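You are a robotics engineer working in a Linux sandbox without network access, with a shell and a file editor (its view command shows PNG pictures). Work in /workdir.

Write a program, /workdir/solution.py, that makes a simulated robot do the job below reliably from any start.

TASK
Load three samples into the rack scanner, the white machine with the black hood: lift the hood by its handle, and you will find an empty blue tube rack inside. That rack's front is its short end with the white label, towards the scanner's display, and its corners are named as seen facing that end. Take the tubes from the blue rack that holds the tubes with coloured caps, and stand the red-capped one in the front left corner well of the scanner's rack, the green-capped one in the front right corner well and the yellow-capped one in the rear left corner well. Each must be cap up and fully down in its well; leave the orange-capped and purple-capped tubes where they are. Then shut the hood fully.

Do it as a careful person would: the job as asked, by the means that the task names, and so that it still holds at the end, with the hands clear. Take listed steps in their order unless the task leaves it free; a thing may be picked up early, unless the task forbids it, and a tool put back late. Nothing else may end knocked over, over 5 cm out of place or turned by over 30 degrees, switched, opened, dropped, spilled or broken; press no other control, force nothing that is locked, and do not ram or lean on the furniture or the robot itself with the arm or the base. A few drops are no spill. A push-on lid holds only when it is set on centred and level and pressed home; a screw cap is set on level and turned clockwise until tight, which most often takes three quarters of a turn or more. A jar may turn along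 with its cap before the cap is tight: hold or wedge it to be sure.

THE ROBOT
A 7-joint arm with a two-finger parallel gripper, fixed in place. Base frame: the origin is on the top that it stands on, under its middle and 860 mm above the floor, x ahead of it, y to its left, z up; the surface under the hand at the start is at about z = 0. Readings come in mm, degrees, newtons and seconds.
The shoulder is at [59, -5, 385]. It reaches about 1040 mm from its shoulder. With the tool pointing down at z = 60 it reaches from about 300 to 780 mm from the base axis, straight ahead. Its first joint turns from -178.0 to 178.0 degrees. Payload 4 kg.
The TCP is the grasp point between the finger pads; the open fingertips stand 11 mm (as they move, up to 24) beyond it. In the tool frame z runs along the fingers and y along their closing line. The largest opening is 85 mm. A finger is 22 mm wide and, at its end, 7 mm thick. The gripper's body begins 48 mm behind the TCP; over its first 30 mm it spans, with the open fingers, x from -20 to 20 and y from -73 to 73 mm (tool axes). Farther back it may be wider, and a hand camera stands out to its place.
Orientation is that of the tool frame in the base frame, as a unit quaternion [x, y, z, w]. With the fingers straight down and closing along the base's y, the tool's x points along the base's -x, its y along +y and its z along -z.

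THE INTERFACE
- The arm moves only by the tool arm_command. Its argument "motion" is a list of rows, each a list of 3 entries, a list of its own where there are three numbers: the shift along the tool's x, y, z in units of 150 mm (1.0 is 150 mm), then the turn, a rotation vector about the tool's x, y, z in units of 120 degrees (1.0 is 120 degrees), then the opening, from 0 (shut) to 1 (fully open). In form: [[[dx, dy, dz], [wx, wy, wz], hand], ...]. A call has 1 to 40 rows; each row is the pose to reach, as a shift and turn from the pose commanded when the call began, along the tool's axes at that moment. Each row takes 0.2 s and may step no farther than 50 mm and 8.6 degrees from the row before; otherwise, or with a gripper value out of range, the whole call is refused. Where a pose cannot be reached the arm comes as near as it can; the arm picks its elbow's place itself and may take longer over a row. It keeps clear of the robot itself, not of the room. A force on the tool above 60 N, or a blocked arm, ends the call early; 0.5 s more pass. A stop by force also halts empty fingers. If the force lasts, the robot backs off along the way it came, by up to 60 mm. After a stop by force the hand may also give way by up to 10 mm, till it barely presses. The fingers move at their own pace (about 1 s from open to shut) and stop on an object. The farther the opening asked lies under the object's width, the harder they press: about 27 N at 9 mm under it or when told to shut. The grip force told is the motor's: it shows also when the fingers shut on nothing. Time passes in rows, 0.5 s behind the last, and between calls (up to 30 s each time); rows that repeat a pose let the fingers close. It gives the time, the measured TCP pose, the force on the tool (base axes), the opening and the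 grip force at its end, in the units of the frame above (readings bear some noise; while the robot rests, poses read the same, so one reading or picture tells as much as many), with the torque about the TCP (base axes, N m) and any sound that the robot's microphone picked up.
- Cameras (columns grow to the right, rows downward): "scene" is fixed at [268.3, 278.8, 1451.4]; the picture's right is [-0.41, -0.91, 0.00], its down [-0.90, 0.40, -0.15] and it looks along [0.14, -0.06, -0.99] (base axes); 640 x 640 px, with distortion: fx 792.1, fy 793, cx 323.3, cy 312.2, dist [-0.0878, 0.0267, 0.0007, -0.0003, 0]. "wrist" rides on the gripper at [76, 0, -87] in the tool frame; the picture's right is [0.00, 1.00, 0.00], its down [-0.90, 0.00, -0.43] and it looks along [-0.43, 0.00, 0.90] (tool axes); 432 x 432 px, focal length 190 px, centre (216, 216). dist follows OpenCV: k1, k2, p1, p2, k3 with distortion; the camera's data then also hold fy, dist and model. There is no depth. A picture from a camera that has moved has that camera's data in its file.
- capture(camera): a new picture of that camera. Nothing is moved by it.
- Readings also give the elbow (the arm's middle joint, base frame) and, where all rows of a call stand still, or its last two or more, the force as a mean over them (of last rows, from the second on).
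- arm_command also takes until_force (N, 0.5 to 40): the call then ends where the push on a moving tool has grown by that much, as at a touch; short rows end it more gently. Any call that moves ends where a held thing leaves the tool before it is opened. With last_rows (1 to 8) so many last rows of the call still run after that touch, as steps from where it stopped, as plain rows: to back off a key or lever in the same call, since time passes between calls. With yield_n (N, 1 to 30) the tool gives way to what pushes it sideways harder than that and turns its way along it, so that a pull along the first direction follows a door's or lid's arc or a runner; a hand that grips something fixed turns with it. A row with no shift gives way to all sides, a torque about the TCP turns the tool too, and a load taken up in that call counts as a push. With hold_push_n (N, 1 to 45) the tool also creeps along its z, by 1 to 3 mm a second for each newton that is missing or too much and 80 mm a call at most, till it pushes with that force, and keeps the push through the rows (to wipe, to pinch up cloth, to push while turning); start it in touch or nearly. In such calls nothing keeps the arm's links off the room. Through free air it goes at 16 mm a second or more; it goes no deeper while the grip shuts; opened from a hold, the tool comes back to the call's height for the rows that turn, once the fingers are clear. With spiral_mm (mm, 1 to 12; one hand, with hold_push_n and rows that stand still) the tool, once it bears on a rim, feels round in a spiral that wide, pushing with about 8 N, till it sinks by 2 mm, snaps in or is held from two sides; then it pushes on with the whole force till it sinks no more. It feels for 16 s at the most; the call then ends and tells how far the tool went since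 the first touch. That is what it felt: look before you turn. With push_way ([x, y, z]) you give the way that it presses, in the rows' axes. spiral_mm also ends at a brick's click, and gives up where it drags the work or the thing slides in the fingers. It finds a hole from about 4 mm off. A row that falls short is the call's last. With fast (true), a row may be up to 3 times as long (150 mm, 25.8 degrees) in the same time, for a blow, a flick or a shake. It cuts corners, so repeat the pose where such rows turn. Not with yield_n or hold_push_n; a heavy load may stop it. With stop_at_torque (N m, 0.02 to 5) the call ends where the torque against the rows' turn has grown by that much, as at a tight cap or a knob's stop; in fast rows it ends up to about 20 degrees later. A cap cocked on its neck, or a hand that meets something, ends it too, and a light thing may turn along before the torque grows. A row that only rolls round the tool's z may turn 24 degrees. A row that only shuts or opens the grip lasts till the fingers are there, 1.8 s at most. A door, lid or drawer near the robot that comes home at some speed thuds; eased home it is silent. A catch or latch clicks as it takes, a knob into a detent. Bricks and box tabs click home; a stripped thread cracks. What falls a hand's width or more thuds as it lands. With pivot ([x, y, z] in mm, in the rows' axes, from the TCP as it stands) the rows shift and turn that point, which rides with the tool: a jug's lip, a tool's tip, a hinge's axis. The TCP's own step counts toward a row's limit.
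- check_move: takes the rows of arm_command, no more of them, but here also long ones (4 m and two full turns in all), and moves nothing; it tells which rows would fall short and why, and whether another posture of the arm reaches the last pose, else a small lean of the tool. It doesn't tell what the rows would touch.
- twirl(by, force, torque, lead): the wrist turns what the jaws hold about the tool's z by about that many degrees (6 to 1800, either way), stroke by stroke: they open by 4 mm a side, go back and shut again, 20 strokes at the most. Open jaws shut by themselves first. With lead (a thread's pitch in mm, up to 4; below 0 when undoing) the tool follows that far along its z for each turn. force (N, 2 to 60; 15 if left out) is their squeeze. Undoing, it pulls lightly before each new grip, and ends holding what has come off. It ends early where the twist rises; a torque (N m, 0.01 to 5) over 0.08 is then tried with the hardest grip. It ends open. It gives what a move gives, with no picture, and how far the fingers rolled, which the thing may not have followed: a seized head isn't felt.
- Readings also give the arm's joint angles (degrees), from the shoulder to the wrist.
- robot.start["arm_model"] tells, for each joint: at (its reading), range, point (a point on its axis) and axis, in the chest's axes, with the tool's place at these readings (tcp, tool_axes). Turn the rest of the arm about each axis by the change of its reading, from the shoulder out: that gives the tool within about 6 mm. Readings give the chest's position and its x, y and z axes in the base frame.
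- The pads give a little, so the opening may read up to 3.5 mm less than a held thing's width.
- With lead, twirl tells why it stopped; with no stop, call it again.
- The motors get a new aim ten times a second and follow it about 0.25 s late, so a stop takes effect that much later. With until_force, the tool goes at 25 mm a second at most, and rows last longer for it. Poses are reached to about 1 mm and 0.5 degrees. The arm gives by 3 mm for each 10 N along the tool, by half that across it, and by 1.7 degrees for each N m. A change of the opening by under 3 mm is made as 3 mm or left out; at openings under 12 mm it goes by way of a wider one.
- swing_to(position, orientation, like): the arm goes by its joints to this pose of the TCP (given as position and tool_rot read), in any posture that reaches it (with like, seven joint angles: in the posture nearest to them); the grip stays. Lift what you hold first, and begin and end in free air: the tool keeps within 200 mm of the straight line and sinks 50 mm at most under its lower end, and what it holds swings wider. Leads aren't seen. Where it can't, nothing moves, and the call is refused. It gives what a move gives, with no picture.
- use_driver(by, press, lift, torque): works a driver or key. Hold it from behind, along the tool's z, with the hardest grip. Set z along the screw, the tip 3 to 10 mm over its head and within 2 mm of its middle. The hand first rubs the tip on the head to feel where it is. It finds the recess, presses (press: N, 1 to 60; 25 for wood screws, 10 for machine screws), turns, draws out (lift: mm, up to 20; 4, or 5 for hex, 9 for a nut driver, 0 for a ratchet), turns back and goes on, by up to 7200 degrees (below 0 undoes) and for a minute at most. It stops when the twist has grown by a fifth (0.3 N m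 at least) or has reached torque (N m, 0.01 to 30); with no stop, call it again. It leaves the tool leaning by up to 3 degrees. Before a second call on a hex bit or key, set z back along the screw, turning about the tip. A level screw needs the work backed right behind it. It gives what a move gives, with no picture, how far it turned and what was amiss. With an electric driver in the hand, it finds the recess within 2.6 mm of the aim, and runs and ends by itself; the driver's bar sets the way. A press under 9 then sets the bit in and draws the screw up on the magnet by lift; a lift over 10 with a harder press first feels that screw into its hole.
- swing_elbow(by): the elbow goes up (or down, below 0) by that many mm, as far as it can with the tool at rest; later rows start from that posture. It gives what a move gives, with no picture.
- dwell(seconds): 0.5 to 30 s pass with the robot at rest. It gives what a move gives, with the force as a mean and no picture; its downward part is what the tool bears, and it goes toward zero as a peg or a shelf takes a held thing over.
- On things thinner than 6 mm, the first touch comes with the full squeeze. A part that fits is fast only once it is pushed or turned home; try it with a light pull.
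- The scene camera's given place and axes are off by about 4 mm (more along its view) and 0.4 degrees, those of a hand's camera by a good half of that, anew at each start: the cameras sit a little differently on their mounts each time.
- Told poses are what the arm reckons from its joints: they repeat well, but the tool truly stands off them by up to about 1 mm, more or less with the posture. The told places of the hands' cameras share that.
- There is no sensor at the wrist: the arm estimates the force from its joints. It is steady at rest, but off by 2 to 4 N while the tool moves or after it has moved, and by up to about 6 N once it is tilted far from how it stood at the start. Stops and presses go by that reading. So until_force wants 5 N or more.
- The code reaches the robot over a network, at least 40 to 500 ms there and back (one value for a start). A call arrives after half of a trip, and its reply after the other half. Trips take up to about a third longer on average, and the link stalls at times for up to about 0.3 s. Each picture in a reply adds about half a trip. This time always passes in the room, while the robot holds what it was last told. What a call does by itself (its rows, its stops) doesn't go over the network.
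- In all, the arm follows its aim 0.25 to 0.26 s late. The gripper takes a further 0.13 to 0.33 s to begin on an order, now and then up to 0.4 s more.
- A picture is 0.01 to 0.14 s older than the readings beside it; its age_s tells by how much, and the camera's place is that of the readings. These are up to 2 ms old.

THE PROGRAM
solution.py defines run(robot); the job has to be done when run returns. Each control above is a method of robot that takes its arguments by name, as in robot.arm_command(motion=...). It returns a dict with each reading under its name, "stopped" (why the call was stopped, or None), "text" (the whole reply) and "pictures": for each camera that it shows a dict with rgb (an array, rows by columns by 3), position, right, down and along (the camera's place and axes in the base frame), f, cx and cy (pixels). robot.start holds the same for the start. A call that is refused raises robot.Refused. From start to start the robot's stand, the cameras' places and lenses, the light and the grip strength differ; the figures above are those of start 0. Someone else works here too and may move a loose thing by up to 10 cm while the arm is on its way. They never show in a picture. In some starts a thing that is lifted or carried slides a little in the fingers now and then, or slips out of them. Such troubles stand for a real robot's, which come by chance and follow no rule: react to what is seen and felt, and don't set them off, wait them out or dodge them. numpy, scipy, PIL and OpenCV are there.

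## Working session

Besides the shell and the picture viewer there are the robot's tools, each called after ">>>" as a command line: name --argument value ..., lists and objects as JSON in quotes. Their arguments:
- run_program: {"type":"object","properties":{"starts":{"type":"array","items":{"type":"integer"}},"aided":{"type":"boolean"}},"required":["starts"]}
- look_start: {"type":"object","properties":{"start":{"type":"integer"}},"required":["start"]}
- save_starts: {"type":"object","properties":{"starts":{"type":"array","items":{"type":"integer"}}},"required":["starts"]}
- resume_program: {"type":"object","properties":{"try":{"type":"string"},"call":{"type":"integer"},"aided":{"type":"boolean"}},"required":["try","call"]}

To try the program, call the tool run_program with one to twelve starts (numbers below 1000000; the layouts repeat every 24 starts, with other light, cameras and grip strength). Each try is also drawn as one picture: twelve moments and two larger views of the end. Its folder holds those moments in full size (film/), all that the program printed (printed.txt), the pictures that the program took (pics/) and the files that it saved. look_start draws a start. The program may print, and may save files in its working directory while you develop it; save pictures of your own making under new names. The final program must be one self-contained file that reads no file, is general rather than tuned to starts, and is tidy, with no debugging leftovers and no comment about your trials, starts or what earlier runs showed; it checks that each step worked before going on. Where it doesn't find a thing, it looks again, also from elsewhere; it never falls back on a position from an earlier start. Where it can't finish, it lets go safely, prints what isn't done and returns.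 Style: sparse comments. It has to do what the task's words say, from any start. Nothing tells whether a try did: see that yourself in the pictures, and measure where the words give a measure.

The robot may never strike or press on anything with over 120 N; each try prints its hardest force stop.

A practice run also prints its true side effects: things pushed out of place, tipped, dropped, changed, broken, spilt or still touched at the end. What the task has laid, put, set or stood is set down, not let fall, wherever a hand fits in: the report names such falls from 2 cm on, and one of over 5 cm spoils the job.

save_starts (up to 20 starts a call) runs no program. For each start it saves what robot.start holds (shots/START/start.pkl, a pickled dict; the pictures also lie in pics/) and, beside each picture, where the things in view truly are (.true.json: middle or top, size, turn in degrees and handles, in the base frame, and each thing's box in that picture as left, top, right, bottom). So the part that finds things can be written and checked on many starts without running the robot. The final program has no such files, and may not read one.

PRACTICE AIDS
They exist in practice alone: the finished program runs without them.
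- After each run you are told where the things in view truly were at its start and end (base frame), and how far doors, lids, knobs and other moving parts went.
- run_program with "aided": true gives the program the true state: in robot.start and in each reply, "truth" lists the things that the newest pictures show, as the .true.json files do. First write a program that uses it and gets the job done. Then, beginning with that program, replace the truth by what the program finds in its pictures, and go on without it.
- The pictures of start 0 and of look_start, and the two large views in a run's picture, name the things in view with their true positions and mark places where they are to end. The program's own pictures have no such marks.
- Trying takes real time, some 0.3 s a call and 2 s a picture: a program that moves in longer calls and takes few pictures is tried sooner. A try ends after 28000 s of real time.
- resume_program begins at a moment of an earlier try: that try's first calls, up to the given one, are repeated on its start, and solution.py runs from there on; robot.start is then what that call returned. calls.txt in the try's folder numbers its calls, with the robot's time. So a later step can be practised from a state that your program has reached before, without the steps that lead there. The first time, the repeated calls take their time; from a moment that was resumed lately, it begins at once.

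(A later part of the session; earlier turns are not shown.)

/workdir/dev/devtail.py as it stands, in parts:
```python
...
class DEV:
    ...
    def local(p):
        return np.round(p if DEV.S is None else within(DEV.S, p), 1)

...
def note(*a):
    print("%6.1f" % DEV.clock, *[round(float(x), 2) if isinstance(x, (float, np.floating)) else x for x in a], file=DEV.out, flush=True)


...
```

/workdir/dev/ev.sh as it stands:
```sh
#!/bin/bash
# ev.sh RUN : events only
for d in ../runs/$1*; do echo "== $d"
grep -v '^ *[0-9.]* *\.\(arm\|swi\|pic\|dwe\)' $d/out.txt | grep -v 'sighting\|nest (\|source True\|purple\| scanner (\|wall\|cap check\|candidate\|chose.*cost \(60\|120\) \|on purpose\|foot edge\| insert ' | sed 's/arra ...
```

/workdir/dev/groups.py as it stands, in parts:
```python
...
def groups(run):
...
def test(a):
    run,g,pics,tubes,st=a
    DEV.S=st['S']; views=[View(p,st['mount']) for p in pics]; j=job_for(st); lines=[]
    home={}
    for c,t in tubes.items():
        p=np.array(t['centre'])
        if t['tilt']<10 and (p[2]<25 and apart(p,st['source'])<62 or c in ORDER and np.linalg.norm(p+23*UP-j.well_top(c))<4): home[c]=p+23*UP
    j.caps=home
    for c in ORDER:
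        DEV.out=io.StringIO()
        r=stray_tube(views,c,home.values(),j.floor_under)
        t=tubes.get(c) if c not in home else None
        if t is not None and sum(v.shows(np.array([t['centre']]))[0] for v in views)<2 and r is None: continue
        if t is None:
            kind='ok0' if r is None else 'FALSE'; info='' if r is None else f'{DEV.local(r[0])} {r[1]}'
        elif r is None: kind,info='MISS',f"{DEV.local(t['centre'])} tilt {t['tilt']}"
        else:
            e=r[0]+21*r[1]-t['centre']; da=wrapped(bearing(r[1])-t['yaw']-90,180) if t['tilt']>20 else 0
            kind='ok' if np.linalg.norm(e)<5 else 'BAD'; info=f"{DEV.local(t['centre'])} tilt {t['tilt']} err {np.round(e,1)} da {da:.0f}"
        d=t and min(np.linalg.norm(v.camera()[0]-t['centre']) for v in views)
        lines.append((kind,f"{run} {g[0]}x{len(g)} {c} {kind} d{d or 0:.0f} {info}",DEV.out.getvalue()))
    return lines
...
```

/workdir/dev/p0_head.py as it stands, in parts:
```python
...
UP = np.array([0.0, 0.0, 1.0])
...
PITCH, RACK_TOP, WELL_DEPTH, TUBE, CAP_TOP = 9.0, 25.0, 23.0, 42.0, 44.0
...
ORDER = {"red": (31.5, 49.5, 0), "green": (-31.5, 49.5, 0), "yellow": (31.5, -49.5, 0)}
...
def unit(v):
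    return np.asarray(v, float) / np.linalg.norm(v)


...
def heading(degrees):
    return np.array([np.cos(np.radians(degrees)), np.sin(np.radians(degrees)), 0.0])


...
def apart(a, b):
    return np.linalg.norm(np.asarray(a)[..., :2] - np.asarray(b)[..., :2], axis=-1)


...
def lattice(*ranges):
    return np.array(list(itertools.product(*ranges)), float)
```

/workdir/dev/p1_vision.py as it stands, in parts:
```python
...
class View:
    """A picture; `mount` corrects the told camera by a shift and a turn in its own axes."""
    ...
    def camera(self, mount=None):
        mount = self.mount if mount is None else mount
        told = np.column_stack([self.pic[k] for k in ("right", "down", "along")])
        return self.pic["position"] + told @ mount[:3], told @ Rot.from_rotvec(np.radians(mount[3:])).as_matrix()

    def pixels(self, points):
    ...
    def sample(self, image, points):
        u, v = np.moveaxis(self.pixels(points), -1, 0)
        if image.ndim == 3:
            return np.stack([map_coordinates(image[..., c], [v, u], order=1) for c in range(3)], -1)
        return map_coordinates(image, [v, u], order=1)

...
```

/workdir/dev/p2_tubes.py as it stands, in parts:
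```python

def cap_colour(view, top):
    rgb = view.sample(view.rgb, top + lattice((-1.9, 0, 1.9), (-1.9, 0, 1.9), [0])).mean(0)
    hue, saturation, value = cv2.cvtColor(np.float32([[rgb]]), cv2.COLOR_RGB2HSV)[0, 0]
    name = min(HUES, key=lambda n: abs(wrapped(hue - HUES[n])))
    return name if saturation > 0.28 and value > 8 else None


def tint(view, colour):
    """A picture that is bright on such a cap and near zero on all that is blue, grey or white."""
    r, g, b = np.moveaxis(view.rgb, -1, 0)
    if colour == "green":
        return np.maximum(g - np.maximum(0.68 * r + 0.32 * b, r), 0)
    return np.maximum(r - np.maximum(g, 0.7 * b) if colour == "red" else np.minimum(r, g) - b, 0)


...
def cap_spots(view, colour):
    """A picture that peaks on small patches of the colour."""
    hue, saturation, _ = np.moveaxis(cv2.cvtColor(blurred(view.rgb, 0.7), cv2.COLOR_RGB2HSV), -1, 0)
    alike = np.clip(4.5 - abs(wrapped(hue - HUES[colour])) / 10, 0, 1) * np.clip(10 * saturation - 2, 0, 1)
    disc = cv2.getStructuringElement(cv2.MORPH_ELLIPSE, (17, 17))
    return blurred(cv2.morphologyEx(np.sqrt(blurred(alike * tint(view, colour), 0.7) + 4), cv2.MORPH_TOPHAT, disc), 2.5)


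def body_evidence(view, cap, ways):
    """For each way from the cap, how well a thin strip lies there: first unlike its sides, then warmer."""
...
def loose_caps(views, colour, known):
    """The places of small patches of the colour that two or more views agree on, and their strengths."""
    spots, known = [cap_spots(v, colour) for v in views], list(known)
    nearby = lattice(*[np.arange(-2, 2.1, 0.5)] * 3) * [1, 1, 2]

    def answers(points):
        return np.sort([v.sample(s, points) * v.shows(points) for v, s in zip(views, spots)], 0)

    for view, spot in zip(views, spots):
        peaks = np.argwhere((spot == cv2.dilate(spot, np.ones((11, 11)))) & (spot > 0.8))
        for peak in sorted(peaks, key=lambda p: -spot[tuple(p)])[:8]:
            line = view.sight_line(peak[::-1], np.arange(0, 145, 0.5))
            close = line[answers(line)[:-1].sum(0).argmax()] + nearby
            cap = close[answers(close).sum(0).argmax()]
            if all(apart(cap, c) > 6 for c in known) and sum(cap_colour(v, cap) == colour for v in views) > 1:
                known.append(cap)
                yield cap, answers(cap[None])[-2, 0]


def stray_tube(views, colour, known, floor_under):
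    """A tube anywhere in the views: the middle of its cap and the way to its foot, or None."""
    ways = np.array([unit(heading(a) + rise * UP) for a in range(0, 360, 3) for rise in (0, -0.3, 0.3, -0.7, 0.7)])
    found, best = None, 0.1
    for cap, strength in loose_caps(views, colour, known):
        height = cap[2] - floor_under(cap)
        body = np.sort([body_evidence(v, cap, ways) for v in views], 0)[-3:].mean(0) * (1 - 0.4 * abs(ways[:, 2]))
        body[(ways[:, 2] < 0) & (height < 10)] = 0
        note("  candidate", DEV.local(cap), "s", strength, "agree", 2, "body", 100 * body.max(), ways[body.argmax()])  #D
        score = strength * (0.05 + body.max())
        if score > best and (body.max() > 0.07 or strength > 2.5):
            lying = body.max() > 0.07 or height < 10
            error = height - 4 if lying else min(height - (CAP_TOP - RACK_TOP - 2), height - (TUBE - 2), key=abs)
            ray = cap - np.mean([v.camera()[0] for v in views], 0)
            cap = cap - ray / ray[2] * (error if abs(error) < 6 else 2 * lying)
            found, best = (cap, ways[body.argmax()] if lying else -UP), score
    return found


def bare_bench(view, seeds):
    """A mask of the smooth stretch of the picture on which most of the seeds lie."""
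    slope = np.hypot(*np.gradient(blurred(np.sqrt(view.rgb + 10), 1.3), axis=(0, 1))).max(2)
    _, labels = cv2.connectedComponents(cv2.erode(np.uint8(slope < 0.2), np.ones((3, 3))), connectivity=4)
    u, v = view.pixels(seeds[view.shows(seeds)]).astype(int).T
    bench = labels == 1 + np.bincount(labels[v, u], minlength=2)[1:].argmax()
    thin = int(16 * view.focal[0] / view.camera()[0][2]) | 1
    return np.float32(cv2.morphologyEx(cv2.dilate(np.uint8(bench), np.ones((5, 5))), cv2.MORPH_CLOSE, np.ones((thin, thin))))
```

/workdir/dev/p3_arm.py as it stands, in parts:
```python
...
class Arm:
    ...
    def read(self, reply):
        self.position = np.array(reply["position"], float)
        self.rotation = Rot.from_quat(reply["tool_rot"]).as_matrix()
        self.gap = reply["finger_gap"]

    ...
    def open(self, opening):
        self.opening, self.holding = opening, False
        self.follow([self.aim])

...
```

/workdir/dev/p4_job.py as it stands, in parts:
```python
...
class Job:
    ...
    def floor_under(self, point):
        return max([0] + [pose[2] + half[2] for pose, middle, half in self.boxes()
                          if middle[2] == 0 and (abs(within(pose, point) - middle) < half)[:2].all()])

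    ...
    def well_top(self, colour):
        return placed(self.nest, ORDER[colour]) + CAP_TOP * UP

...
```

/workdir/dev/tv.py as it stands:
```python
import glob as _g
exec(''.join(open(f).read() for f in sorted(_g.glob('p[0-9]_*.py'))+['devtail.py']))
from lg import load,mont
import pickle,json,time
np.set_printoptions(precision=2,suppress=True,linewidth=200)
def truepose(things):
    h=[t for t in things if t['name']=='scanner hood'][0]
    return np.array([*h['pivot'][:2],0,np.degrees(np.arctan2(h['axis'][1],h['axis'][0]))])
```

>>> run_program --starts '[0,1,2,4]' --aided true

```text
start 0: the program ran to its end; ended at 657 s after 348 calls; force stops 0; side effects: none; picture: runs/015_start0/film.png
truly, at the start (base frame, mm): scanner hood middle [581.0, 338.0, 113.0], turned to -0.0 degrees (shut 0.0, open 100.0); stock rack middle [799.0, -69.0, 494.0], turned -135.0 degrees; stored tube middle [742.0, -57.0, 233.0], turned 90.0 degrees; stored tube middle [749.0, -51.0, 233.0], turned -45.0 degrees; stored tube middle [755.0, -45.0, 233.0], turned -180.0 degrees; stored tube middle [761.0, -38.0, 233.0], turned 45.0 degrees; stored tube middle [768.0, -32.0, 233.0], turned -90.0 degrees; stored tube middle [774.0, -25.0, 233.0], turned 135.0 degrees; stock rack middle [713.0, -156.0, 494.0], turned -135.0 degrees; stored tube middle [780.0, -19.0, 233.0], turned 0.0 degrees; sample rack middle [713.0, -156.0, 366.0], turned -135.0 degrees; stored tube middle [787.0, -13.0, 233.0], turned -135.0 degrees; stock rack middle [799.0, -71.0, 553.0], turned -135.0 degrees; stock rack middle [713.0, -156.0, 553.0], turned -135.0 degrees; stock rack middle [886.0, 16.0, 494.0], turned -135.0 degrees; sample rack middle [885.0, 15.0, 366.0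], turned -135.0 degrees
truly, at the end (base frame, mm): scanner hood middle [677.0, 242.0, 162.0], turned to 100.0 degrees (shut 0.0, open 100.0); red capped tube middle [568.0, 397.0, 95.0], turned 30.0 degrees; empty rack well a1 top [568.0, 397.0, 76.0], turned -135.0 degrees; yellow capped tube middle [638.0, 327.0, 95.0], turned -122.0 degrees; empty rack well a12 top [638.0, 327.0, 76.0], turned -135.0 degrees; empty tube rack middle [581.0, 340.0, 87.0], turned -135.0 degrees; tube reader middle [417.0, 205.0, 31.0], turned -135.0 degrees; tube cap middle [568.0, 397.0, 116.0], turned 30.0 degrees; rack scanner middle [580.0, 340.0, 43.0], turned -135.0 degrees; tube reader cord middle [562.0, 73.0, 7.0]; rack scanner cord middle [717.0, 174.0, 9.0]; window sponge middle [488.0, -7.0, 16.0]; tube reader plug middle [649.0, -27.0, 72.0], turned -135.0 degrees; rack scanner plug middle [784.0, 108.0, 72.0], turned -135.0 degrees; order rack middle [403.0, -91.0, 13.0], turned -136.0 degrees; spent tube middle [378.0, -110.0, 23.0], turned -136.0 degrees
truly, parts that move: scanner hood turns from 0 (shut) to 100 (open) degrees: -0 at the start, -0 to 100 on the way, 100 at the end; scan key slides from 0 (shut) to 2 (open) mm: -0 at the start, -0 to -0 on the way, -0 at the end; clear key slides from 0 (shut) to 2 (open) mm: -0 at the start, -0 to -0 on the way, -0 at the end
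Not done: the green-capped tube is not in its well.
Not done: the hood is not shut.

start 1: the program ran to its end; ended at 755 s after 359 calls; force stops 0; side effects: none; picture: runs/015_start1/film.png
truly, at the start (base frame, mm): scanner hood middle [750.0, -122.0, 113.0], turned to -0.0 degrees (shut 0.0, open 100.0); yellow capped tube middle [315.0, -251.0, 21.0], turned 180.0 degrees; green capped tube middle [288.0, -251.0, 21.0], turned 180.0 degrees; tube reader middle [540.0, -100.0, 31.0], turned 180.0 degrees
truly, at the end (base frame, mm): scanner hood middle [750.0, -122.0, 113.0], turned to -0.0 degrees (shut 0.0, open 100.0); rack scanner middle [750.0, -120.0, 43.0], turned 180.0 degrees; tube reader middle [540.0, -100.0, 31.0], turned 180.0 degrees; rack scanner cord middle [730.0, -334.0, 9.0]; tube reader cord middle [549.0, -296.0, 7.0]; rack scanner plug middle [730.0, -428.0, 72.0], turned 180.0 degrees; window sponge middle [440.0, -300.0, 16.0]
truly, parts that move: scanner hood turns from 0 (shut) to 100 (open) degrees: -0 at the start, -0 to 100 on the way, -0 at the end; scan key slides from 0 (shut) to 2 (open) mm: -0 at the start, -0 to -0 on the way, -0 at the end; clear key slides from 0 (shut) to 2 (open) mm: -0 at the start, -0 to -0 on the way, -0 at the end

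start 2: the program ran to its end; ended at 586 s after 292 calls; force stops 0; side effects: none; picture: runs/015_start2/film.png
truly, at the start (base frame, mm): scanner hood middle [616.0, 374.0, 113.0], turned to -0.0 degrees (shut 0.0, open 100.0); red capped tube middle [426.0, 1.0, 21.0], turned -135.0 degrees; yellow capped tube middle [400.0, -25.0, 21.0], turned -135.0 degrees; green capped tube middle [381.0, -44.0, 21.0], turned -135.0 degrees; empty rack well h1 top [558.0, 388.0, 76.0], turned -135.0 degrees; stored tube middle [566.0, -235.0, 376.0], turned -135.0 degrees; stored tube middle [528.0, -273.0, 376.0], turned -45.0 degrees; stored tube middle [528.0, -286.0, 376.0], turned 135.0 degrees; stock rack middle [578.0, -293.0, 494.0], turned -135.0 degrees; sample rack middle [578.0, -292.0, 366.0], turned -135.0 degrees; sample tube middle [553.0, -247.0, 233.0], turned -135.0 degrees; sample tube middle [547.0, -254.0, 233.0], turned -135.0 degrees; sample tube middle [560.0, -241.0, 233.0], turned -135.0 degrees; sample tube middle [541.0, -260.0, 233.0], turned -135.0 degrees; sample tube middle [566.0, -234.0, 233.0], turned -135.0 degrees; sample tube middle [534.0, -266.0, 233.0], turned -135.0 degrees
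truly, at the end (base frame, mm): scanner hood middle [616.0, 374.0, 113.0], turned to -0.0 degrees (shut 0.0, open 100.0); rack scanner middle [615.0, 375.0, 43.0], turned -135.0 degrees; tube reader middle [453.0, 241.0, 31.0], turned -135.0 degrees; rack scanner cord middle [752.0, 209.0, 9.0]; tube reader cord middle [598.0, 108.0, 7.0]; rack scanner plug middle [819.0, 143.0, 72.0], turned -135.0 degrees; window sponge middle [523.0, 28.0, 16.0]
truly, parts that move: scanner hood turns from 0 (shut) to 100 (open) degrees: -0 at the start, -0 to 100 on the way, -0 at the end; scan key slides from 0 (shut) to 2 (open) mm: -0 at the start, -0 to -0 on the way, -0 at the end; clear key slides from 0 (shut) to 2 (open) mm: -0 at the start, -0 to -0 on the way, -0 at the end

start 4: the program ran to its end; ended at 496 s after 333 calls; force stops 0; side effects: none; picture: runs/015_start4/film.png
truly, at the start (base frame, mm): scanner hood middle [122.0, 750.0, 113.0], turned to -0.0 degrees (shut 0.0, open 100.0); empty rack well h1 top [71.0, 718.0, 76.0], turned -90.0 degrees; tube cap middle [251.0, 351.0, 42.0], turned -90.0 degrees; tube cap middle [251.0, 315.0, 42.0], turned -90.0 degrees; tube cap middle [251.0, 288.0, 42.0], turned -90.0 degrees; tube reader middle [100.0, 540.0, 31.0], turned -90.0 degrees
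truly, at the end (base frame, mm): scanner hood middle [258.0, 750.0, 162.0], turned to 100.0 degrees (shut 0.0, open 100.0); red capped tube middle [71.0, 782.0, 95.0], turned 112.0 degrees; empty rack well a1 top [71.0, 782.0, 76.0], turned -90.0 degrees; yellow capped tube middle [127.0, 770.0, 103.0], turned 1.0 degrees; empty rack well a12 top [170.0, 781.0, 76.0], turned -90.0 degrees; green capped tube middle [71.0, 719.0, 95.0], turned 24.0 degrees; empty rack well h1 top [71.0, 719.0, 76.0], turned -90.0 degrees; tube cap middle [71.0, 719.0, 116.0], turned 24.0 degrees; empty tube rack middle [121.0, 750.0, 87.0], turned -90.0 degrees; tube reader middle [100.0, 540.0, 31.0], turned -90.0 degrees; rack scanner middle [120.0, 750.0, 43.0], turned -90.0 degrees; tube cap middle [127.0, 791.0, 103.0], turned 1.0 degrees; tube cap middle [71.0, 782.0, 116.0], turned 112.0 degrees; tube reader cord middle [296.0, 549.0, 7.0]; rack scanner cord middle [334.0, 730.0, 9.0]; window sponge middle [300.0, 440.0, 16.0]
truly, parts that move: scanner hood turns from 0 (shut) to 100 (open) degrees: -0 at the start, -0 to 100 on the way, 100 at the end; scan key slides from 0 (shut) to 2 (open) mm: -0 at the start, -0 to -0 on the way, -0 at the end; clear key slides from 0 (shut) to 2 (open) mm: -0 at the start, -0 to -0 on the way, -0 at the end
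Not done: the yellow-capped tube is not in its well.
Not done: the hood is not shut.
```

```bash
cd /workdir/dev; ./ev.sh 015_start0; ./ev.sh 015_start4
```

```text
== ../runs/015_start0
 115.0 chose -393.3 -39.4 52.9 roll -110.75 cost 0 50.93 crowd 1.43 16
 137.4 DROP red edge -56.6 91.4 163.7
 162.9 stray -63.6 88.8 112.  -0. -0. -1. 'true' -64.3 88.4 93.  7.0 0
 162.9 chose -66.4 92.5 123.4 roll -40.31 cost 0 0.13 crowd 0 16
 186.1 poke 0. 0. -0.2 -0.2 sunk 23.94 of 24.03
 203.4 chose -456. -41.6 52.9 roll -130.68 cost 0 78.25 crowd 1.43 16
 222.6 TROUBLE it slipped out of the fingers -134. 76.2 163.2
 250.4 stray -124.  -27.2 4.   0.9 -0.4 0.  'true' -115.3 -47.4 4.  -19.0 89
 250.4 chose -116.3 -44.6 24.6 roll -152.54 cost 161.33 180.98 crowd 0 49.71
 272.2 touch down 0.81
 279.8 TROUBLE it slipped out of the fingers -116.7 -44.9 220.6
 297.3 stray None 'true'  40.3 -139.3 4.  -25.0 89
 317.5 stray None 'true'  40.3 -139.3 4.  -25.0 89
 327.6 stray None 'true'  40.3 -139.3 4.  -25.0 89
 340.8 stray None 'true'  40.3 -139.3 4.  -25.0 89
 355.0 stray None 'true'  40.3 -139.3 4.  -25.0 89
 373.5 stray None 'true'  40.3 -139.3 4.  -25.0 89
 384.2 stray None 'true'  40.3 -139.3 4.  -25.0 89
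 391.1 chose -429. -40.3 53.  roll -120.74 cost 0 65.18 crowd 1.43 16
 406.8 DROP yellow source -428.9 -43.1 135. 
 432.5 stray -431.1 37.3 4.  -0.6 0.8 0.  'true' -429.2 58.7 4.  -142.0 89
 432.5 chose -430. 48.1 30.1 roll -53.55 cost 157.17 186.9 crowd 0 17.0
 452.0 touch down 0.71
 490.2 stray None 'true' -265.2 253.9 4.  -40.0 89
 526.7 stray -243.5 257.9 4.  -0.6 -0.8 0.  'true' -265.2 253.9 4.  -40.0 89
 546.2 touch down 0.25
 567.7 poke 0. 0. 0. 0. sunk 15.98 of 15.78
 591.3 stray None 'true'  40.3 -139.3 4.  -25.0 89
 604.8 stray None 
 618.3 stray None 
 631.1 stray None 
 646.0 stray None 'true'  40.3 -139.3 4.  -25.0 89
 656.8 stray None 
== ../runs/015_start4
 94.5 chose -396. -36.2 53.1 roll -90.66 cost 0 43.76 crowd 1.43 16
 107.9 DROP red source -406.7 -40.5 156.9
 128.3 stray -398.4 -40.6 40.  -0.1 -1.  0.3 'true' -398. -40. 21. -62.0 0
 128.3 chose -411.6 -39.9 69.2 roll -153.93 cost 15.0 37.13 crowd 0 17.0
 140.1 touch down -6.12
 144.1 TROUBLE the fingers did not get hold of it -411.9 -39.8 60.4
 165.6 stray -398.9 -40.3 39.5 -0.1 -1.  0.3 'true' -398. -40. 21. -46.0 0
 165.6 chose -407.1 -39.9 68.7 roll -154.25 cost 30.0 43.95 crowd 0 17.0
 177.0 touch down -6.12
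 182.1 REFUSED swing_to it found no way there; nothing moved
 221.5 stray -402.6 245.1 40.  -0. -0. -1. 'true' -403. 245. 19. -87.0 0
 221.5 chose -399.3 241.8 51.4 roll 120.63 cost 0 4.36 crowd 0 16
 250.1 poke 0. 0.  0.5 -0.1 sunk 22.58 of 24.47
 265.2 chose -456.8 -37.6 53.  roll -120.66 cost 0 52.8 crowd 1.43 16
 286.3 DROP green edge -19.7 91.9 163.6
 306.6 stray -20.  89.3 139.  -0. -0. -1. 'true' -20. 89. 118. 27.0 0
 306.6 chose -24.2 91.2 150.3 roll -20.12 cost 0 0.23 crowd 0 16
 327.4 poke 0. 0. 0.3 0.3 sunk 22.93 of 25.0
 342.4 chose -431.4 -36. 52.9 roll -90.71 cost 0 45.7 crowd 1.43 16
 361.7 DROP yellow nest  3.8 79.4 162.2
 372.7 stray None 'true'  20. 83. 103. 1.0 89
 384.2 stray None 
 395.1 stray None 
 405.4 stray None 'true'  20. 83. 103. 1.0 89
 417.5 stray None 
 428.1 stray None 'true'  20. 83. 103. 1.0 89
 441.0 stray None 'true'  20. 83. 103. 1.0 89
 451.7 stray None 
 463.2 stray None 
 473.2 stray None 'true'  20. 83. 103. 1.0 89
 485.4 stray None 
 495.9 stray None 'true'  20. 83. 103. 1.0 89
```

```bash
cd /workdir/dev; ./ev.sh 015_start1 | cut -c1-110; ./ev.sh 015_start2 | cut -c1-110
```

```text
== ../runs/015_start1
 107.3 chose -395.3 -37.2 53.6 roll -90.7 cost 0 44.43 crowd 1.43 16
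 130.0 DROP red nest  18.1 127. 161.8
 156.0 stray  20.1 161.7 102.  -0.7 -0.7 0.  'true'  5. 146. 103. -47.0 89
 156.0 chose  6.7 148.3 125.8 roll 49.65 cost 0.0 16.87 crowd 0.09 17.0
 171.3 touch down 1.24
 214.2 stray None 'true' -336. 239. 4. -86.0 89
 251.3 stray -313.4 241.7 4.  -1.  -0.1 0.  'true' -336. 239. 4. -86.0 89
 271.4 touch down -0.15
 293.7 poke 0. 0. -0.3 -0.3 sunk 15.41 of 15.61
 313.3 chose -456.9 -39. 53.7 roll -110.74 cost 0 50.91 crowd 1.43 16
 337.2 DROP green nest -17.9 113. 162.5
 363.3 stray  -1.4 89.8 139.1 -0. -0. -1. 'true'  -1. 90. 118. -49.0 0
 363.3 chose  -5.4 92.1 150.5 roll -20.13 cost 0 0.33 crowd 0 16
 387.9 poke 0. 0. 0.6 0.1 sunk 23.31 of 24.56
 405.5 chose -430.5 -38. 53.9 roll -100.74 cost 0 46.39 crowd 1.43 16
 428.1 DROP yellow edge -51.1 90. 163.7
 454.9 stray -114.6 62.2 4.  1.  0.3 0.  'true' -94. 69. 4. -74.0 89
 454.9 chose -101.5 68. 27.2 roll 13.17 cost 32.9 43.32 crowd 0 28.54
 475.0 touch down 0.27
 530.2 stray -326.7 253.5 4.  -0.4 -0.9 0.  'true' -336. 234. 4. 154.0 89
 530.2 chose -333. 239.1 29.1 roll -119.45 cost 24.0 34.61 crowd 0 17.0
 544.9 touch down 0.44
 555.1 TROUBLE it slipped out of the fingers -363.5 55.6 116.8
 582.8 stray -474.3 26.8 4.  -0.2 1.  0.  'true' -480. 49. 4. 104.0 89
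 582.8 chose -478.3 45.4 27.8 roll -41.12 cost 0.0 72.11 crowd 0 17.0
 601.0 touch down 0.64
 639.4 stray None 'true' -335. 240. 4. -175.0 89
 676.8 stray -313.1 241.5 4.  -1.  -0.1 0.  'true' -335. 240. 4. -175.0 89
 696.6 touch down -0.45
 719.0 poke 0. 0. -0.2 -0.1 sunk 15.73 of 15.71
 754.0 hood -0.3 -0.6 2.1 -0.0
== ../runs/015_start2
 104.8 chose -394. -36.7 52.7 roll -100.72 cost 0 45.96 crowd 1.43 16
 124.0 DROP red carry -172. 52.1 159.9
 149.6 stray -171.  47.8 40.  -0. -0. -1. 'true' -171.1 46.7 19.  -35.0 0
 149.6 chose -171.1 52.5 51.4 roll -70.49 cost 0 0.01 crowd 0 16
 176.2 poke 0. 0.  0.2 -0.6 sunk 23.38 of 24.56
 193.5 chose -456.5 -38.4 53.1 roll -120.71 cost 0 59.72 crowd 1.43 16
 216.4 DROP green edge -31.7 92.5 164.1
 242.4 stray -125.7 98.  4.  -0.9 0.5 0.  'true' -132.2 118.1 4.  62.0 89
 242.4 chose -134.1 123.8 30.1 roll -62.2 cost 60.59 61.94 crowd 0 17.0
 254.5 touch down 5.31
 254.5 TROUBLE the hand met something on its way down -133.7 124.1 31.4
 281.4 stray -125.7 98.4 4.  -0.9 0.5 0.  'true' -132.2 118.1 4.  62.0 89
 281.4 chose -132.5 119.6 29.1 roll -61.78 cost 26.68 68.46 crowd 1.38 17.0
 294.3 touch down 1.54
 349.4 stray -327.4 30.9 4.  -1.  -0.3 0.  'true' -345.8 41.7 4.  105.0 89
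 349.4 chose -341.4 38. 29.1 roll 1.91 cost 24.0 42.35 crowd 0 17.0
 368.9 touch down 0.64
 418.9 stray -286.8 242.1 4.  -0.6 -0.8 0.  'true' -308.3 241.8 4.  139.0 89
 439.1 touch down -0.75
 460.7 poke 0. 0.  0.5 -0.2 sunk 14.86 of 15.56
 480.1 chose -429.9 -36.6 52.7 roll -110.73 cost 0 50.96 crowd 1.43 16
 496.2 DROP yellow carry -349.7 -21.1 160.4
 521.4 stray -367.  -26.6 40.  -0. -0. -1. 'true' -367.7 -28.3 19.  -105.0 0
 521.4 chose -364. -23. 51.4 roll -90.7 cost 0 1.94 crowd 0 16
 549.3 poke 0. 0.  0.6 -0.2 sunk 22.9 of 24.77
 585.0 hood -0.4 0.9 1.9 -0.0
```

```bash
cd /workdir/dev; cat > win.sh <<'E'
#!/bin/bash
# win.sh RUN t0 t1
awk -v a=$2 -v b=$3 '$1>=a && $1<=b' ../runs/$1/out.txt | sed 's/array//g; s/  */ /g; s/[][(),]//g; s/stopped in row//' | cut -c1-160
E
chmod +x win.sh; ./win.sh 015_start0 262 281; echo; ./win.sh 015_start1 171 215 | grep -v pic; echo; ./win.sh 015_start1 544 556; echo; ./win.sh 015_start2 294 338 | grep -v pic; echo; ./win.sh 015_start4 361 373 | grep 'pic\|cand'
```

```text
 262.9 .arm 119 9 -116.5 -44.8 109.6 F 1.8 -0.1 0.8 g 50.1 17 52 0 83 0 45 -152 
 264.3 .arm 120 3 -116.4 -44.7 104.7 F 1.2 -0.5 1.6 g 50.1 17 53 0 83 0 44 -152 
 269.3 .arm 121 21 -116.7 -44.3 26.8 F 1.5 0.2 0.9 g 50.1 17 61 0 82 0 37 -152 
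 272.2 .arm 122 14 -116.1 -44.5 21.4 F 1.7 -0.5 2.0 g 50.1 17 62 0 82 0 36 -152  10: TOUCH 
 272.2 touch down 0.81
 273.6 .arm 123 3 -116.2 -44.6 25.7 F 1.8 -0.2 0.3 g 50.1 17 61 0 82 0 36 -152 
 275.4 .arm 124 1 -116.2 -44.5 25.7 F 1.8 -0.1 0.5 g 8.1 17 61 0 82 0 36 -152 
 278.2 .arm 125 10 -116.3 -44.3 165.9 F 1.2 -0.9 -0.5 g 7.5 17 47 0 81 0 52 -152 
 279.8 .arm 126 5 -116.7 -44.9 220.6 F 0.5 -0.5 -0.9 g 0.0 17 43 1 78 -1 59 -151  5: the held thing left the tool; the commanded pose is now the measured one th
 279.8 TROUBLE it slipped out of the fingers -116.7 -44.9 220.6

 171.3 .arm 69 14  7.1 148.5 123.  F -1.3 -0.7 2.6 g 16.8 -5 71 0 36 0 73 50  11: TOUCH 
 171.3 touch down 1.24
 172.8 .arm 70 3  6.7 148.5 124.1 F 0.0 -0.7 0.9 g 16.8 -5 71 0 36 0 73 50 
 174.2 .arm 71 1  6.7 148.5 124.  F 0.1 -0.7 0.9 g 7.4 -5 71 0 36 0 73 50 
 176.3 .arm 72 6  6.4 148.8 165.3 F -1.0 -0.8 2.0 g 7.4 -5 68 0 34 0 78 50 
 179.4 .arm 73 11 -170.7 188.1 220.2 F -0.7 0.4 0.0 g 7.4 -4 39 -2 86 1 55 46 
 182.4 .swi 74 0 -170.6 187.8 219.8 F -1.4 0.0 1.6 g 7.4 -3 39 0 87 0 54 8 
 185.4 .arm 75 11 -332.8 239.3 165.  F -0.3 -0.4 2.5 g 7.4 4 30 0 122 0 29 1 
 187.9 .arm 76 8 -332.8 239.2 65.4 F -0.6 -0.5 2.1 g 7.4 4 45 0 124 0 11 1 
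 193.2 .arm 77 34 -332.4 239.2 25.1 F -0.4 0.5 2.7 g 7.4 4 51 0 123 0 6 1  22: TOUCH 
 194.7 .arm 78 1 -332.5 239.2 25.1 F -0.3 0.6 2.1 g 21.4 4 51 0 123 0 6 1 
 196.8 .arm 79 6 -332.7 239.1 165.  F -1.3 -0.8 1.3 g 21.4 4 30 0 122 0 29 1 
 196.8 chose -349.3 138.7 148.7 roll 91.44 cost 60 78.92 crowd 0 21.4
 204.5 .swi 80 0 -349.5 138.8 164.6 F -0.1 0.5 1.5 g 21.4 -25 31 0 122 -26 34 128 
 205.6 .swi 81 0 -349.5 138.9 164.5 F 0.0 0.5 1.4 g 21.4 -25 31 0 122 -26 34 128 
 207.0 .arm 82 3 -349.7 139.1 148.9 F -0.3 -0.5 2.2 g 21.4 -26 34 -1 122 -28 31 130 
 209.2 .arm 84 4 -294.9 129.5 148.5 F -2.4 -0.7 1.1 g 21.4 -23 37 0 112 -26 36 125 
 211.8 .arm 86 5 -358. 90.9 148.3 F -0.6 0.3 2.1 g 21.4 -32 35 0 120 -26 34 135 
 214.2 .arm 88 5 -404.1 147.9 149.1 F -0.6 -0.1 1.9 g 21.4 -31 30 -5 132 -29 25 135 
 214.2 candidate -315.6 240.5 7.5 s 1.83 agree 2 body 4.69 -1. -0.1 0. 
 214.2 stray None 'true' -336. 239. 4. -86.0 89
 214.2 chose -368. 334.7 148.7 roll -91.44 cost 60 97.74 crowd 0 21.4

 544.9 .arm 258 14 -333. 238.9 25.5 F -0.1 0.6 2.6 g 17.6 14 52 5 119 12 14 -136  10: TOUCH 
 544.9 touch down 0.44
 546.3 .arm 259 3 -332.7 238.9 26.4 F -1.2 0.6 1.7 g 17.6 14 52 5 119 12 14 -136 
 548.0 .arm 260 1 -332.7 238.9 26.3 F -1.2 0.6 1.7 g 7.4 14 52 5 119 12 14 -136 
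 550.6 .arm 261 9 -332.9 239.1 165.4 F -1.7 0.6 1.0 g 7.4 12 32 2 118 10 35 -133 
 553.8 .arm 262 11 -363.9 55.7 164.8 F -0.9 0.3 1.1 g 7.4 -14 32 9 118 3 35 -126 
 555.1 .arm 263 8 -363.5 55.6 116.8 F -1.4 0.5 1.6 g 0.0 -14 39 9 119 2 27 -125  3: the held thing left the tool; the commanded pose is now the measured one thu
 555.1 TROUBLE it slipped out of the fingers -363.5 55.6 116.8

 294.3 .arm 146 14 -132. 119.6 26.6 F -2.7 -2.2 0.4 g 16.8 37 59 -3 91 21 29 -83  10: TOUCH 
 294.3 touch down 1.54
 295.7 .arm 147 3 -132.3 120. 27.8 F -2.9 -2.9 0.1 g 16.8 37 58 -3 91 21 29 -83 
 297.1 .arm 148 1 -132.3 120. 28.  F -2.6 -2.8 0.6 g 6.6 37 58 -3 91 21 29 -83 
 299.9 .arm 149 10 -132.8 120.1 165.4 F -1.9 -2.9 0.7 g 6.6 35 44 -6 91 17 44 -78 
 302.2 .arm 150 7 -170.7 193.6 220.2 F 0.8 -2.8 1.1 g 6.6 42 35 -8 96 16 48 -86 
 305.9 .swi 151 0 -170.1 193.2 219.6 F -2.8 -3.0 1.3 g 6.6 44 32 0 102 6 40 -33 
 309.3 .arm 152 13 -346.1 42.6 164.9 F -0.1 -1.7 0.7 g 6.6 12 27 -5 130 8 15 -7 
 311.7 .arm 153 8 -346.3 42.4 64.8 F -0.5 -1.3 2.2 g 6.6 16 44 1 132 9 -4 -8 
 316.9 .arm 154 34 -346.1 42.4 28.9 F -1.4 -2.4 1.9 g 6.6 17 51 2 131 8 -10 -8  22: TOUCH 
 318.2 .arm 155 1 -346.1 42.4 28.9 F -1.2 -2.4 1.2 g 20.6 17 51 2 131 8 -10 -8 
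 320.2 .arm 156 6 -346.8 42.5 165.1 F -2.5 -3.7 -0.5 g 20.6 12 27 -4 130 8 15 -7 
 320.2 chose -416.4 -31.3 148.7 roll 91.45 cost 60 79.09 crowd 0 20.6
 328.5 .swi 157 0 -416.7 -31. 164.8 F -0.7 -2.6 2.2 g 20.6 -15 31 -2 122 -25 33 127 
 329.4 .swi 158 0 -416.7 -31. 164.9 F -0.8 -2.6 2.3 g 20.6 -15 31 -2 122 -25 33 127 
 330.9 .arm 159 3 -416.7 -30.9 148.3 F -2.8 -2.2 1.0 g 20.6 -16 34 -3 123 -26 30 128 
 333.0 .arm 161 4 -377. -69.2 149.  F -1.3 -2.1 0.9 g 20.6 -13 37 -2 113 -24 36 123 
 335.4 .arm 163 5 -449.9 -66.2 148.6 F -3.0 -2.9 1.4 g 20.6 -22 35 -1 120 -24 34 133 
 337.6 .arm 165 5 -456.4 6.4 149.2 F -1.6 -1.9 0.2 g 20.6 -21 31 -6 132 -28 24 133 
 337.6 candidate -327.2 29.8 4.5 s 2.82 agree 2 body 40.81 -1. -0.3 0. 
 337.6 candidate -279.8 -49. 31.5 s 0.77 agree 2 body 0.23 -0.5 -0.6 0.6
 337.6 chose -396.9 -21.8 110.  roll 87.76 cost 60 61.86 crowd 0 20.6

 367.4 .pic 58 wrist
 369.1 .pic 59 wrist
 370.9 .pic 60 wrist
 372.7 .pic 61 wrist
```

```bash
cd /workdir/dev; python crops.py 015_start0 015_start1 015_start2 015_start4; python groups.py MISS,BAD,FALSE 015
```

```text
42
015_start0 35x3 green MISS d328 [  40.3 -139.3    4. ] tilt 89
015_start0 38x4 green MISS d309 [  40.3 -139.3    4. ] tilt 89
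015_start0 49x4 green MISS d395 [  40.3 -139.3    4. ] tilt 89
015_start0 57x3 green MISS d340 [  40.3 -139.3    4. ] tilt 89
015_start0 71x4 yellow MISS d252 [-265.2  253.9    4. ] tilt 89
015_start0 106x3 green MISS d340 [  40.3 -139.3    4. ] tilt 89
015_start1 21x4 red MISS d250 [-336.  239.    4.] tilt 89
015_start1 38x4 green BAD d242 [ -1.  90. 118.] tilt 0 err [-14.2   7.9  31.5] da 0
015_start1 79x4 yellow MISS d250 [-335.  240.    4.] tilt 89
015_start2 66x4 yellow BAD d247 [-367.7  -28.3   19. ] tilt 0 err [-16.1 -13.7  18. ] da 0
015_start4 58x4 green FALSE d0 [-30.4 138.8 116. ] [-0. -0. -1.]
015_start4 58x4 yellow MISS d258 [ 20.  83. 103.] tilt 89
015_start4 70x4 green FALSE d0 [-30.5 138.5 116. ] [-0. -0. -1.]
015_start4 70x4 yellow MISS d259 [ 20.  83. 103.] tilt 89
015_start4 82x4 green FALSE d0 [-30.4 138.6 116. ] [-0. -0. -1.]
015_start4 82x4 yellow MISS d250 [ 20.  83. 103.] tilt 89
015_start4 94x4 green FALSE d0 [-30.2 138.8 116. ] [-0. -0. -1.]
015_start4 94x4 yellow MISS d250 [ 20.  83. 103.] tilt 89
Counter({'ok0': 146, 'ok': 36, 'MISS': 12, 'FALSE': 4, 'BAD': 2})
```

View /workdir/dev/z.png

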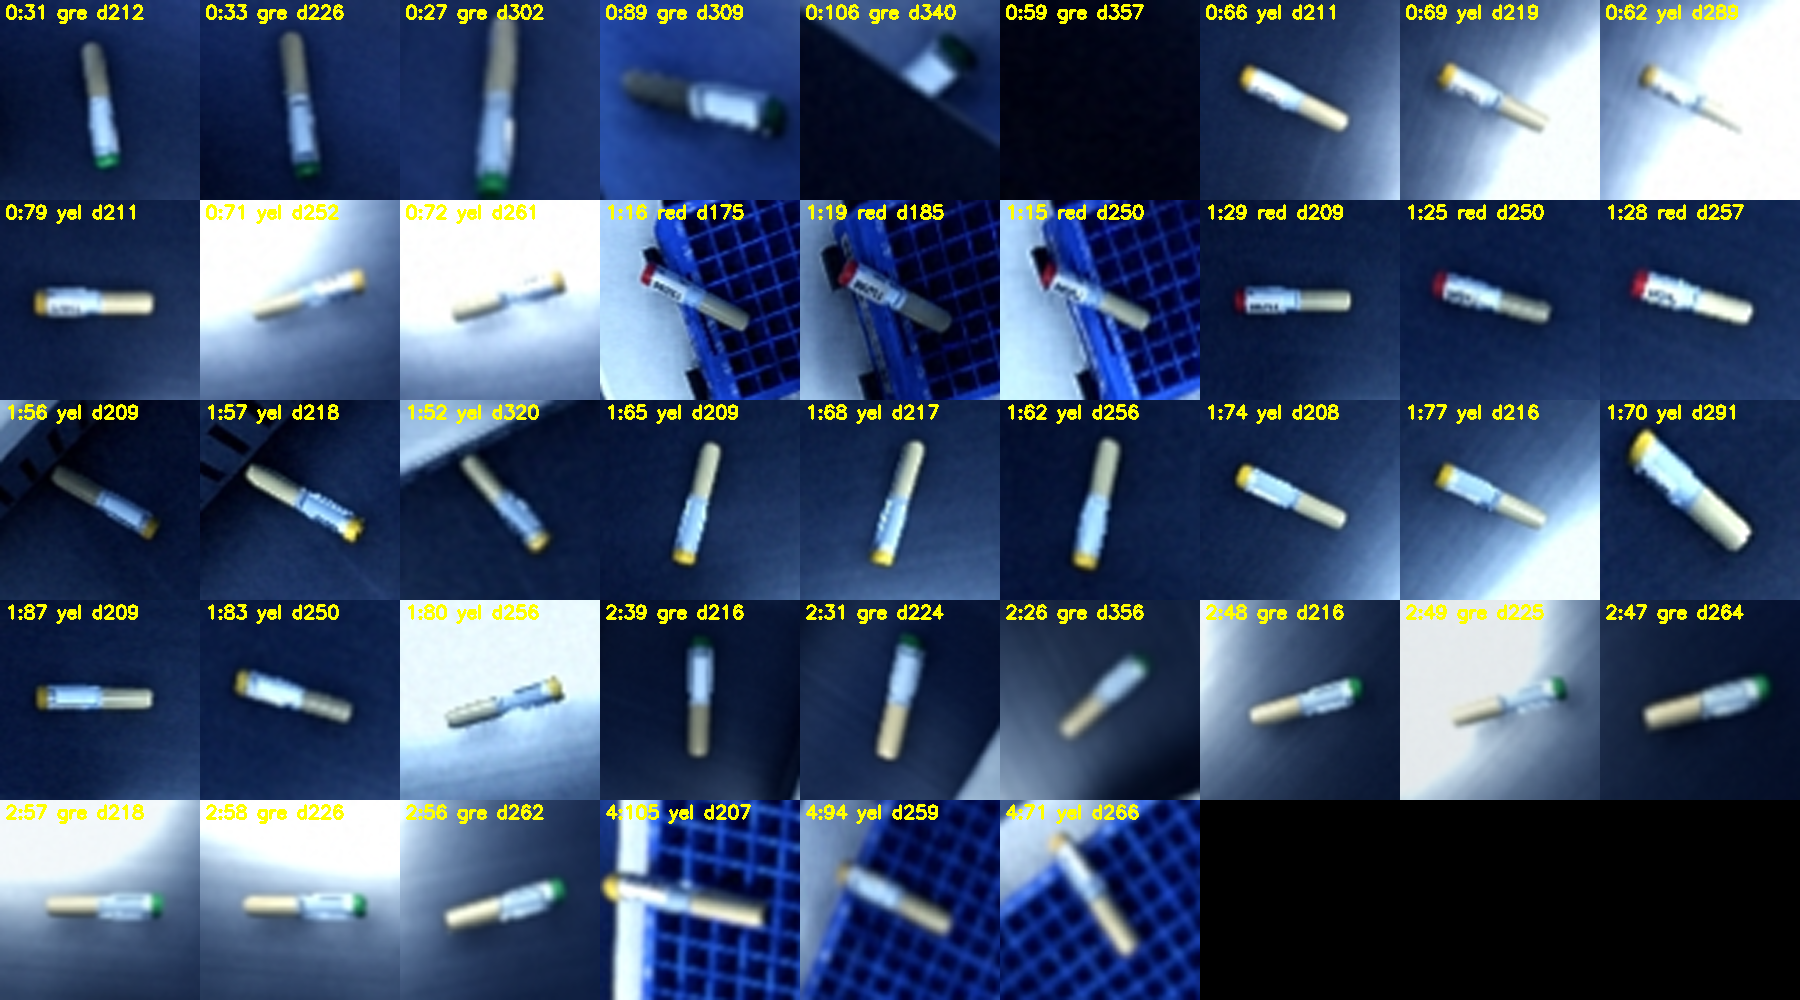

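```bash
cd /workdir/dev; python - <<'E'
s=open('p2_tubes.py').read()
s=s.replace('''def cap_colour(view, top):
    rgb = view.sample(view.rgb, top + lattice((-1.9, 0, 1.9), (-1.9, 0, 1.9), [0])).mean(0)''','''def cap_colour(view, top, reach=1.9, palest=0.28):
    rgb = view.sample(view.rgb, top + reach * lattice((-1, 0, 1), (-1, 0, 1), [0])).mean(0)''').replace("saturation > 0.28 and","saturation > palest and")
s=s.replace("np.clip(10 * saturation - 2, 0, 1)","np.clip(8 * saturation - 1.2, 0, 1)")
s=s.replace("sum(cap_colour(v, cap) == colour for v in views) > 1","sum(cap_colour(v, cap, 0.8, 0.22) == colour for v in views) > 1")
a=s.index("def stray_tube"); b=s.index("def bare_bench")
s=s[:a]+'''def stray_tube(views, colour, known, floor_under):
    """A tube anywhere in the views: the middle of its cap and the way to its foot, or None."""
    ways = np.array([-UP] + [unit(heading(a) + rise * UP) for a in range(0, 360, 3) for rise in (0, -0.3, 0.3, -0.7, 0.7)])
    found, best = None, 0.12
    for cap, strength in loose_caps(views, colour, known):
        height = cap[2] - floor_under(cap)
        off_standing = min(height - (CAP_TOP - RACK_TOP - 2), height - (TUBE - 2), key=abs)
        body = np.sort([body_evidence(v, cap, ways) for v in views], 0)[-3:].mean(0)
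        body[1:] *= 1 - 0.4 * abs(ways[1:, 2])
        body[0] += (0.12 if abs(off_standing) < 6 else 0.06) * (strength > 2.5)
        body[(ways[:, 2] < 0) & (height < 10)] = 0
        for other, reach in itertools.product(known, (24, 30, 36)):
            body[apart(cap + reach * ways, other) < 7] = 0
        way, score = ways[body.argmax()], strength * (body.max() + 0.05 * (height < 10))
        note("  candidate", DEV.local(cap), "s", strength, "agree", 2, "body", 100 * body.max(), way)  #D
        if score > best:
            error = height - 4 if body.argmax() else off_standing
            ray = cap - np.mean([v.camera()[0] for v in views], 0)
            found, best = (cap - ray / ray[2] * (error if abs(error) < 6 else 1), way), score
    return found


'''+s[b:]
open('p2_tubes.py','w').write(s)
s=open('groups.py').read()
s=s.replace("    j.caps=home\n","    for c in ORDER:\n        if c not in tubes: home[c+'?']=j.well_top(c)\n    j.caps=home\n")
open('groups.py','w').write(s)
E
python groups.py MISS,BAD,FALSE 014 015
```

```text
014_start0 80x4 red MISS d347 [-79.9 105.4   4. ] tilt 89
014_start0 80x4 green FALSE d0 [105.7  96.4 139.5] [0.91 0.41 0.  ]
014_start0 102x4 red BAD d278 [-79.9 105.4   4. ] tilt 89 err [-3.   0.5  6. ] da -9
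014_start1 16x4 green FALSE d0 [161.4  35.6   4. ] [-0.5   0.87  0.  ]
014_start1 22x4 red MISS d318 [-147.  158.    4.] tilt 89
014_start1 61x3 red MISS d251 [-147.  158.    4.] tilt 89
014_start1 164x4 green BAD d304 [-110.   74.    4.] tilt 89 err [-2.  -4.6  0. ] da -90
014_start8 36x3 red BAD d264 [-157.7   55.9    4. ] tilt 89 err [ 0.8 -0.5  5. ] da 1
015_start0 35x3 green MISS d328 [  40.3 -139.3    4. ] tilt 89
015_start0 38x4 green MISS d309 [  40.3 -139.3    4. ] tilt 89
015_start0 49x4 green MISS d395 [  40.3 -139.3    4. ] tilt 89
015_start0 57x3 green MISS d340 [  40.3 -139.3    4. ] tilt 89
015_start0 106x3 green MISS d340 [  40.3 -139.3    4. ] tilt 89
015_start1 56x4 green FALSE d0 [-19.6 142.5 103. ] [ 0.96 -0.05  0.29]
015_start1 74x4 green FALSE d0 [-478.2   40.2    4. ] [-0.13  0.81  0.57]
015_start4 58x4 yellow MISS d258 [ 20.  83. 103.] tilt 89
015_start4 82x4 yellow MISS d250 [ 20.  83. 103.] tilt 89
015_start4 94x4 yellow MISS d250 [ 20.  83. 103.] tilt 89
Counter({'ok0': 303, 'ok': 112, 'MISS': 11, 'FALSE': 4, 'BAD': 3})
```

```bash
cd /workdir/dev; cat > t20.py <<'E'
from groups import *
for a in groups('015_start4'):
    run,g,pics,tubes,st=a
    if g[0] not in('58','82','70'): continue
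    views=[View(p,st['mount']) for p in pics]; cap=np.array([127,791,103.])
    for v in views:
        sp=cap_spots(v,'yellow'); u=v.pixels(cap).round().astype(int)
        w=sp[u[1]-3:u[1]+4,u[0]-3:u[0]+4]
        t=tint(v,'yellow')[u[1]-3:u[1]+4,u[0]-3:u[0]+4]; k=np.unravel_index(t.argmax(),t.shape); rgb=v.rgb[u[1]-3+k[0],u[0]-3+k[1]]
        print(g[0],u,round(float(w.max()),2),rgb,cv2.cvtColor(np.float32([[rgb]]),cv2.COLOR_RGB2HSV)[0,0],(sp==cv2.dilate(sp,np.ones((11,11))))[sp>w.max()].sum())
E
python t20.py; python groups.py FALSE,v 014_start0 014_start1 015_start1 | cut -c1-120
```

```text
58 [202 107] 0.68 [198. 185. 132.] [ 48.18   0.33 198.  ] 0
58 [157 107] 0.59 [193. 180. 129.] [ 47.81   0.33 193.  ] 0
58 [202  61] 0.79 [196. 182. 129.] [ 47.46   0.34 196.  ] 0
58 [248 107] 0.63 [195. 182. 131.] [ 47.81   0.33 195.  ] 0
70 [201 105] 0.02 [167. 160. 130.] [ 48.65   0.22 167.  ] 1
70 [156 104] 0.38 [220. 209. 160.] [ 49.     0.27 220.  ] 0
70 [201  58] 1.06 [208. 194. 131.] [ 49.09   0.37 208.  ] 0
70 [247 103] 0.2 [157. 149. 115.] [ 48.57   0.27 157.  ] 0
82 [187 126] 0.0 [155. 145. 122.] [ 41.82   0.21 155.  ] 1
82 [142 127] 0.2 [205. 193. 146.] [ 47.8    0.29 205.  ] 0
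82 [185  82] 0.08 [143. 140. 109.] [ 54.71   0.24 143.  ] 0
82 [188 167] 0.61 [240. 225. 164.] [ 48.16   0.32 240.  ] 0
014_start0 80x4 green FALSE d0 [105.7  96.4 139.5] [0.91 0.41 0.  ]
   0.0   candidate [-307.3 -133.7   -3. ] s 0.13 agree 2 body 0.8 [-0.17  0.8   0.57]
   0.0   candidate [105.   96.6 140.5] s 1.9 agree 2 body 13.19 [0.91 0.41 0.  ]
   0.0   candidate [-199.8    1.3  144.5] s 0.25 agree 2 body 1.34 [-0.78 -0.25 -0.57]
014_start1 16x4 green FALSE d0 [161.4  35.6   4. ] [-0.5   0.87  0.  ]
   0.0   candidate [-314.7  -71.1   -4. ] s 0.0 agree 2 body 0.15 [ 1.   -0.05  0.  ]
   0.0   candidate [162.4  35.    2.5] s 1.7 agree 2 body 4.68 [-0.5   0.87  0.  ]
015_start1 56x4 green FALSE d0 [-19.6 142.5 103. ] [ 0.96 -0.05  0.29]
   0.0   candidate [-24.3 140.6 107.5] s 2.54 agree 2 body 3.5 [ 0.96 -0.05  0.29]
015_start1 74x4 green FALSE d0 [-478.2   40.2    4. ] [-0.13  0.81  0.57]
   0.0   candidate [-477.6   40.7    8. ] s 2.65 agree 2 body 5.69 [-0.13  0.81  0.57]
   0.0   candidate [-327.4  -49.9   21. ] s 0.8 agree 2 body 2.48 [-0.39 -0.88  0.29]
Counter({'ok0': 132, 'ok': 57, 'FALSE': 4, 'MISS': 3, 'BAD': 2})
```

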